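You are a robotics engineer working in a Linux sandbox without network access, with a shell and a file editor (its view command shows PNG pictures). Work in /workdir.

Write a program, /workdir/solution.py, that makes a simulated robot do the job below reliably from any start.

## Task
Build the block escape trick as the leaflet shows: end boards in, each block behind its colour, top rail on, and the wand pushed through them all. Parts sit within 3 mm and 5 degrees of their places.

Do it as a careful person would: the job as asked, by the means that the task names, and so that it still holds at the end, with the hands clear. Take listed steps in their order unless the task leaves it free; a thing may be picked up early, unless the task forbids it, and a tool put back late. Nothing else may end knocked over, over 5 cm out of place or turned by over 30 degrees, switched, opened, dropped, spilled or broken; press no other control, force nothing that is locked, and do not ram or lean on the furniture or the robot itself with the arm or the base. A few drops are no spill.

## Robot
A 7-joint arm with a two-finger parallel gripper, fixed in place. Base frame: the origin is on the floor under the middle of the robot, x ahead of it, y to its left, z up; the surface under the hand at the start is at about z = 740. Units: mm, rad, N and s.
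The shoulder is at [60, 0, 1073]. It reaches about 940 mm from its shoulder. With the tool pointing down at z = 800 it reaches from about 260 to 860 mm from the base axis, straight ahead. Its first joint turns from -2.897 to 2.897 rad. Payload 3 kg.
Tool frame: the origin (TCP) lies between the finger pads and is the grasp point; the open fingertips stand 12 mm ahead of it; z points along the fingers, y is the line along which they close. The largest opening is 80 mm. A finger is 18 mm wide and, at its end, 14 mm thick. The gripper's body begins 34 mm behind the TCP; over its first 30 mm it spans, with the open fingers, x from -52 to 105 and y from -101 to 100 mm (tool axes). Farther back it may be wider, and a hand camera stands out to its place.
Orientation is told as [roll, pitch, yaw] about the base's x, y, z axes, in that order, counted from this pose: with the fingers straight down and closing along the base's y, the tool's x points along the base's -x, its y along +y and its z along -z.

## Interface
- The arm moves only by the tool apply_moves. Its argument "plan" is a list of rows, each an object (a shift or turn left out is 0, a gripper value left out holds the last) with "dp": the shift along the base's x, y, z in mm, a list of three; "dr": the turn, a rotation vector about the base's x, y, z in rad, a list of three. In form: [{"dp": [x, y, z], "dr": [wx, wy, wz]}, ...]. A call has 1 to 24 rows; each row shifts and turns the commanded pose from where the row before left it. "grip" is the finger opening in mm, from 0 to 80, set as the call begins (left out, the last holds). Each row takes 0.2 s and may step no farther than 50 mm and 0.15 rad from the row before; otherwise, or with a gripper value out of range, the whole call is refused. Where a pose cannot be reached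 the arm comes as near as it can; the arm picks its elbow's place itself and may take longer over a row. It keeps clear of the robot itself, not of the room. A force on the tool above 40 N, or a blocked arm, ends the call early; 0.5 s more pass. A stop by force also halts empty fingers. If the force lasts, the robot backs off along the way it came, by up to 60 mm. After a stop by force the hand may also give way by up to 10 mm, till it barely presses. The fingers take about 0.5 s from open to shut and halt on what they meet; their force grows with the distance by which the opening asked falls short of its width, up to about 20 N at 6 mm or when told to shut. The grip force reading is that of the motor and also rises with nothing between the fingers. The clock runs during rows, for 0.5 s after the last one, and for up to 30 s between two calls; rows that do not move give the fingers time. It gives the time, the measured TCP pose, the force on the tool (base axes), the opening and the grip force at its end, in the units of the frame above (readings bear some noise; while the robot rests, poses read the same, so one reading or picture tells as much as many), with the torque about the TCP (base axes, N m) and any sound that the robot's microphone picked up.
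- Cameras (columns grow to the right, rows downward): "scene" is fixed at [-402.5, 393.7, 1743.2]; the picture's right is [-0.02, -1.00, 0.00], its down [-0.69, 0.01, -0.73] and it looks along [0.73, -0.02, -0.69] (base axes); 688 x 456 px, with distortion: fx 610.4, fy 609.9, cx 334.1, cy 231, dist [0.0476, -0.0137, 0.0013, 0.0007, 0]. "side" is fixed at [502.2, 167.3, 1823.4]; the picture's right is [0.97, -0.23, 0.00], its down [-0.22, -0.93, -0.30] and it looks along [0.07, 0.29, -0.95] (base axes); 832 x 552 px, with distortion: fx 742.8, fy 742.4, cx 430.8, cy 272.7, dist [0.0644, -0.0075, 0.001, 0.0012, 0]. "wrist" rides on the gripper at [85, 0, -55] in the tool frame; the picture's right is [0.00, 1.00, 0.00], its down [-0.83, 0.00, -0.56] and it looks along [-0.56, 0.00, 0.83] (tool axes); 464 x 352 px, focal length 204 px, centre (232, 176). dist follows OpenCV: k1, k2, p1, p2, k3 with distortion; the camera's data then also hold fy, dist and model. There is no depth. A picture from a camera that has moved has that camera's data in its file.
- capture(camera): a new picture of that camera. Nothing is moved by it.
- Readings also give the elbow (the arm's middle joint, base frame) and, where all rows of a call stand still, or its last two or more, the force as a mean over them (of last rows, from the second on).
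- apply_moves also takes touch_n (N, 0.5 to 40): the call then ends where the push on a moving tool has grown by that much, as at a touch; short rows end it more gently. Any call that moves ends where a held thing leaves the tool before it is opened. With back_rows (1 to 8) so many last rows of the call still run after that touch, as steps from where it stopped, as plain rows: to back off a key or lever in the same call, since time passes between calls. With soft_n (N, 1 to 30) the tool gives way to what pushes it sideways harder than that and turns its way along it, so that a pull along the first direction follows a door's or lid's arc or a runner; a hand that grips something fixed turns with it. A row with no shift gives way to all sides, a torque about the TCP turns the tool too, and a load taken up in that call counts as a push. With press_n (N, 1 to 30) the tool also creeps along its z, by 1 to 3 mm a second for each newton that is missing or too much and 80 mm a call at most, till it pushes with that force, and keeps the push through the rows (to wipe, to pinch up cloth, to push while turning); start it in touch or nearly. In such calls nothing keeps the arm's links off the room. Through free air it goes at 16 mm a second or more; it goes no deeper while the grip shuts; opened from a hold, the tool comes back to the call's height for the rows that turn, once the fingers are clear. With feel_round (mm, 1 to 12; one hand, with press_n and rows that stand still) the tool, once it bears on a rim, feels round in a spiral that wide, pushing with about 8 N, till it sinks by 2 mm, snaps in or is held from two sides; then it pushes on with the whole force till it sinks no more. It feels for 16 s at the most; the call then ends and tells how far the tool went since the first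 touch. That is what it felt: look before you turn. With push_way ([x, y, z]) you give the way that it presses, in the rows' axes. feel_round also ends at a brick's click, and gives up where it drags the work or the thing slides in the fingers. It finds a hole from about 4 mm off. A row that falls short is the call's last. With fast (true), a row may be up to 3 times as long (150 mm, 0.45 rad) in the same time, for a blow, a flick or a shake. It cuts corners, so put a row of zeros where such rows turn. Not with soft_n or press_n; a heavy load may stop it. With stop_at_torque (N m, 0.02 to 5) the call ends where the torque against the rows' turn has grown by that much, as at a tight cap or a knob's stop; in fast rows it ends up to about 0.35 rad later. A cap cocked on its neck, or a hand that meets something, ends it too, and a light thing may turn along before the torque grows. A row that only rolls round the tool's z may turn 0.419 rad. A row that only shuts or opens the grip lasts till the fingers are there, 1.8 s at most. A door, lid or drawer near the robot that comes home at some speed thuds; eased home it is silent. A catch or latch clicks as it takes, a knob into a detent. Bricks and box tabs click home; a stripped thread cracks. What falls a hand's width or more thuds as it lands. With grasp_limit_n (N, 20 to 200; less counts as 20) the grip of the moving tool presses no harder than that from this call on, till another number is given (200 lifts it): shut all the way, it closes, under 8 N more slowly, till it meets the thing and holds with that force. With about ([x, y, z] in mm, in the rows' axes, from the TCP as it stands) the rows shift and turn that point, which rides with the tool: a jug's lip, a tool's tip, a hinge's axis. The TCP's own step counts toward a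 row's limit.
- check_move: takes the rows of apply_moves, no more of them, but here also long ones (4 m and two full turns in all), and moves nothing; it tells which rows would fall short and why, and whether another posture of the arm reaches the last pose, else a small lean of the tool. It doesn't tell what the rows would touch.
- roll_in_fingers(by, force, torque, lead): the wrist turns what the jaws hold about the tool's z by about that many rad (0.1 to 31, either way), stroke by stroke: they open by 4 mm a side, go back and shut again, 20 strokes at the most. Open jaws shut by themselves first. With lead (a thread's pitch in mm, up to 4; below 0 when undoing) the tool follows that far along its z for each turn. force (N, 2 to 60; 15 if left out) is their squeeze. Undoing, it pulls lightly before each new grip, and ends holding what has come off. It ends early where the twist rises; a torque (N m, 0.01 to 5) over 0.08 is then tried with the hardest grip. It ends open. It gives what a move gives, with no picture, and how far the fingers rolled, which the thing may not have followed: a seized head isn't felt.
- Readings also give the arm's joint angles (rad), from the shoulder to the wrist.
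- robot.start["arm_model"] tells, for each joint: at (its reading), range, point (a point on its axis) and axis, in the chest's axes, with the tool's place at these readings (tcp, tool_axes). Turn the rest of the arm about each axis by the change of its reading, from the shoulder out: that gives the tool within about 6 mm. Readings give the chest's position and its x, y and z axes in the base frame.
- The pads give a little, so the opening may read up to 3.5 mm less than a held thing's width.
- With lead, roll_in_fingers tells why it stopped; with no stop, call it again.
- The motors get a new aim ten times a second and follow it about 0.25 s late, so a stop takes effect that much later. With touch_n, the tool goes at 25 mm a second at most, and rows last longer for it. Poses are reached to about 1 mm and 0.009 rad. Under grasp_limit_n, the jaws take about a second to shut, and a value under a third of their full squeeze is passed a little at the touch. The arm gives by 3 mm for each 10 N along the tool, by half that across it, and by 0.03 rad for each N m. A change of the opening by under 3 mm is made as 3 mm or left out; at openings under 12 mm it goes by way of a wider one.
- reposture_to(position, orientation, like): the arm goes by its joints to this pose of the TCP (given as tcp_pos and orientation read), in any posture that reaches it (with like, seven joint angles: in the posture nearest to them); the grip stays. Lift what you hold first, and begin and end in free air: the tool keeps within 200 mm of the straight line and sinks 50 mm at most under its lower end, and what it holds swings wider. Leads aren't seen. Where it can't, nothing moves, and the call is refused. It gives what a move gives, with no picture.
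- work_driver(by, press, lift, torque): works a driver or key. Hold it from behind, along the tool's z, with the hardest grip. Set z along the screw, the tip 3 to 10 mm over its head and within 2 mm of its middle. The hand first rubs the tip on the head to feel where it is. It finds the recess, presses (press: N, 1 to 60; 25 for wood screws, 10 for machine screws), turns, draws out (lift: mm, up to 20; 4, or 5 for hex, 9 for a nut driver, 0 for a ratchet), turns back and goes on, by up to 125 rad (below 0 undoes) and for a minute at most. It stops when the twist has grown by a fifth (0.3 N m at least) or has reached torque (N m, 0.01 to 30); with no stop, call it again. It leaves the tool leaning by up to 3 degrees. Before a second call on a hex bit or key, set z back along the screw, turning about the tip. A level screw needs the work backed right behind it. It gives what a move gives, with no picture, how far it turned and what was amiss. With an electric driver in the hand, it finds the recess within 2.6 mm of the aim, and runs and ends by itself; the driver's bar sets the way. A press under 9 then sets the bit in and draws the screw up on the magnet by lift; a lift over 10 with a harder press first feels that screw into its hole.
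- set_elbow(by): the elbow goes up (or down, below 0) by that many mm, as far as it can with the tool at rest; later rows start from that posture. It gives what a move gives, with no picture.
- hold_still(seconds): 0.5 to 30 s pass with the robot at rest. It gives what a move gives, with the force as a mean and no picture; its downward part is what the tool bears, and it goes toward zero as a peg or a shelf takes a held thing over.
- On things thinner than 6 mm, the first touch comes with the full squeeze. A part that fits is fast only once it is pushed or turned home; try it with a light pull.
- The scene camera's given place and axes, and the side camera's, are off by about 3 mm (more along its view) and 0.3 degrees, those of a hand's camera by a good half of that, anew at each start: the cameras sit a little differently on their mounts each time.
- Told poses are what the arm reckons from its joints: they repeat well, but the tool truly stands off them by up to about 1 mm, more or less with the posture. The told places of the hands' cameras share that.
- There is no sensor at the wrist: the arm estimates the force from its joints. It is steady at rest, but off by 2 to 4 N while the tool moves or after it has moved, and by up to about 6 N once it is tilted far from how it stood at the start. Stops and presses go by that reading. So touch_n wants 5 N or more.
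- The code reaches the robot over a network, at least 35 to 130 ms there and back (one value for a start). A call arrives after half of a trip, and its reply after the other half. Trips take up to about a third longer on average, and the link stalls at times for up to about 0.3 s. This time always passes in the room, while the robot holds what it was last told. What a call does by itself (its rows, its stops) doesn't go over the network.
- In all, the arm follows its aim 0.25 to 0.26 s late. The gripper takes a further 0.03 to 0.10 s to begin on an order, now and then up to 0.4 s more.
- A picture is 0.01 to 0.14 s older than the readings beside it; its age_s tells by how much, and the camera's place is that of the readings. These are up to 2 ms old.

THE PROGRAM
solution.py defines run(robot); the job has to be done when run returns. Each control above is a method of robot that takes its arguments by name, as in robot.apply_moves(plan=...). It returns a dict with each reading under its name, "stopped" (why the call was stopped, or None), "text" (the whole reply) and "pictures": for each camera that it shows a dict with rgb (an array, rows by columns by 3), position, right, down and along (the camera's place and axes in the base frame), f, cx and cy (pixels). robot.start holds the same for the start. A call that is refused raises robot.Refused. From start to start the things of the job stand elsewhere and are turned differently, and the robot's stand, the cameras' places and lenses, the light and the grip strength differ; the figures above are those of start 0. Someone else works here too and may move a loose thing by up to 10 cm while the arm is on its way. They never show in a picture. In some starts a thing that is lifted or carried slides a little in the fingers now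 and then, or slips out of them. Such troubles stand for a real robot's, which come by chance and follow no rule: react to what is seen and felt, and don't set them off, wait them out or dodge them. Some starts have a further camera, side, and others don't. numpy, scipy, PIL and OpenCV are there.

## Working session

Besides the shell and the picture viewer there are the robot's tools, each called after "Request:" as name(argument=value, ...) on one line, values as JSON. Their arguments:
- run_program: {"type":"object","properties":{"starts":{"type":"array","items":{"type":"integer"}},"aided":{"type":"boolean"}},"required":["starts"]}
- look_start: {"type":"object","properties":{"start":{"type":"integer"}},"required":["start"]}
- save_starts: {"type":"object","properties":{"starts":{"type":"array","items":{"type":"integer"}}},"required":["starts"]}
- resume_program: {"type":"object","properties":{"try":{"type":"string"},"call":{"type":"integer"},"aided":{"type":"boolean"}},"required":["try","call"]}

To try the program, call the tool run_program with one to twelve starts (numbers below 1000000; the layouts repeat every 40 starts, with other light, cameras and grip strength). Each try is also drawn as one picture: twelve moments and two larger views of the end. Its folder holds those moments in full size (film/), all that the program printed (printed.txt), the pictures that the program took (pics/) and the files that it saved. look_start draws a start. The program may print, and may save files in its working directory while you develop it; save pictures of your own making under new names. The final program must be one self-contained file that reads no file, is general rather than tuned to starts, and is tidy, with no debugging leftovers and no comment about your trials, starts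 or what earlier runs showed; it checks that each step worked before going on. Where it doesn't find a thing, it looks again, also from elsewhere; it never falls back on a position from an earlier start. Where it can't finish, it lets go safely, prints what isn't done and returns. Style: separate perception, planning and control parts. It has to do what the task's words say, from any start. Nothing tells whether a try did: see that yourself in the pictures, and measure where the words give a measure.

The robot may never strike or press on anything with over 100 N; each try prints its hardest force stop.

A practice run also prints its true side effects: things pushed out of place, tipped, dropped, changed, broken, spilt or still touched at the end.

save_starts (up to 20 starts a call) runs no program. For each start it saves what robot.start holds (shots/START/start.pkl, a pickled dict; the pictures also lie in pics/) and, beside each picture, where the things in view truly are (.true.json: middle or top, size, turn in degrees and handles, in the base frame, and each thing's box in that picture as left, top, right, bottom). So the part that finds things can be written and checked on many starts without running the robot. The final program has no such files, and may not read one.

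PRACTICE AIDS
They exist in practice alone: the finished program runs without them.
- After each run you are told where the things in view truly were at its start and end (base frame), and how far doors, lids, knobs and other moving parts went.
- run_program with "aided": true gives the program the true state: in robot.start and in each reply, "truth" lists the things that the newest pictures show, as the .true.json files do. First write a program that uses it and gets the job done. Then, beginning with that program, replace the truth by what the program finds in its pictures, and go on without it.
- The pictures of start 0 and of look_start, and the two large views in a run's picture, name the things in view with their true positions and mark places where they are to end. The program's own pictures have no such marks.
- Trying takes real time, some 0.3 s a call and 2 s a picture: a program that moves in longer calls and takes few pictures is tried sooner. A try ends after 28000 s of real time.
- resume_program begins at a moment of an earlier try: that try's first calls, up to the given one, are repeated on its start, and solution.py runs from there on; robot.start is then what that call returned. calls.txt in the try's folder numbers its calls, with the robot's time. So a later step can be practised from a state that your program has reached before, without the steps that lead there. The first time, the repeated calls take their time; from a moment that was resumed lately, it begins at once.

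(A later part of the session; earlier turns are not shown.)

View /workdir/v/m.png

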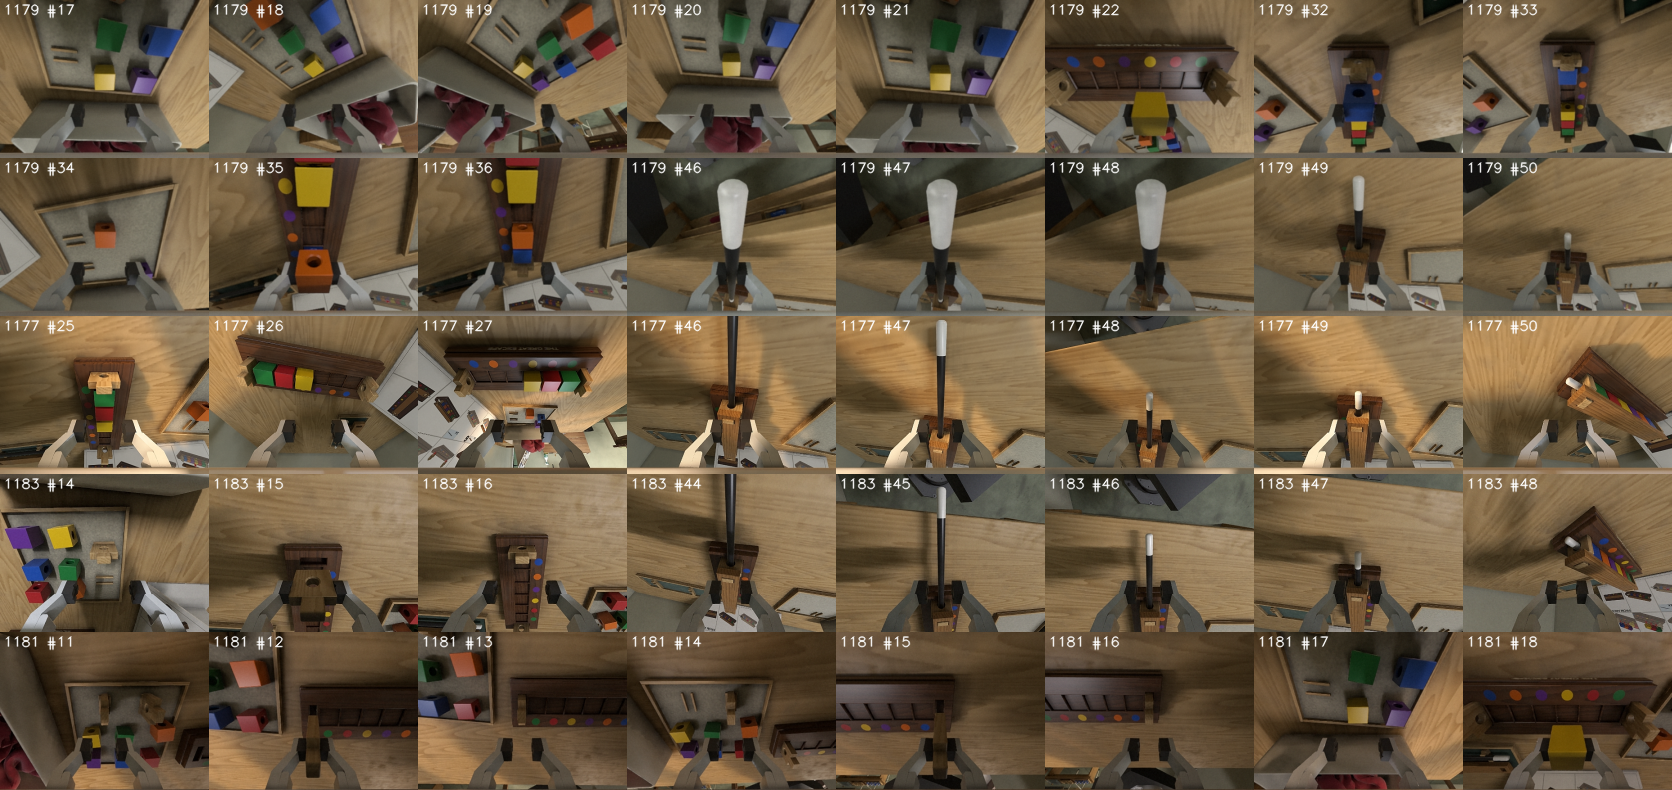

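```bash
cd /workdir && cmp solution.py solution_run056.py && cmp solution.py runs/056_start1185/solution.py && echo same; wc -l solution.py; head -22 solution.py; grep -nE "^(import|from) " solution.py; grep -niE "truth|pickle|open\(|imwrite|np\.load|np\.save|debug|TODO|trial|earlier run|start [0-9]" solution.py; grep -n "print(" solution.py; grep -n "^# [A-Z]" solution.py; python3 -m pyflakes solution.py 2>&1 | head -5
```

```text
same
2246 solution.py
"""Builds the block escape trick: end boards, blocks, top rail, wand.

Geometry    poses, boxes, and the shapes of the parts and of the hand
Perception  finds things in pictures and fits their shapes to the edges seen
Planning    chooses grasps, places, viewpoints and paths that are clear and within reach
Control     moves the arm, and runs and checks the steps of the job

Lengths are in mm, angles in rad; a pose is a 4 x 4 matrix in the base frame.
"""
import contextlib
import functools
import itertools

import cv2
import numpy as np
from scipy.spatial import ConvexHull
from scipy.spatial.transform import Rotation


# ======================================================================================
# Geometry
# ======================================================================================
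10:import contextlib
11:import functools
12:import itertools
14:import cv2
15:import numpy as np
16:from scipy.spatial import ConvexHull
17:from scipy.spatial.transform import Rotation
2245:        print(f'Not finished: {trouble}. Not in place: {", ".join(missing) or "none that is known"}.')
21:# Geometry
172:# The hand, in the tool frame.
197:# What a camera sees of a thing is told by samples: points on its edges, and spots of known colour.
198:# A sample has a worth where just one of its two faces is seen (outline), and one where both are (crease).
333:# How high the parts sit in the plinth's frame.
455:# Perception
462:# Colour in white light; how much white glare may add to it; its spread; its least and greatest log brightness.
646:# Three ways each in which a pose may change, as rows of a shift and a turn.
1156:# Planning
1667:# Control
python3.13: No module named pyflakes
```

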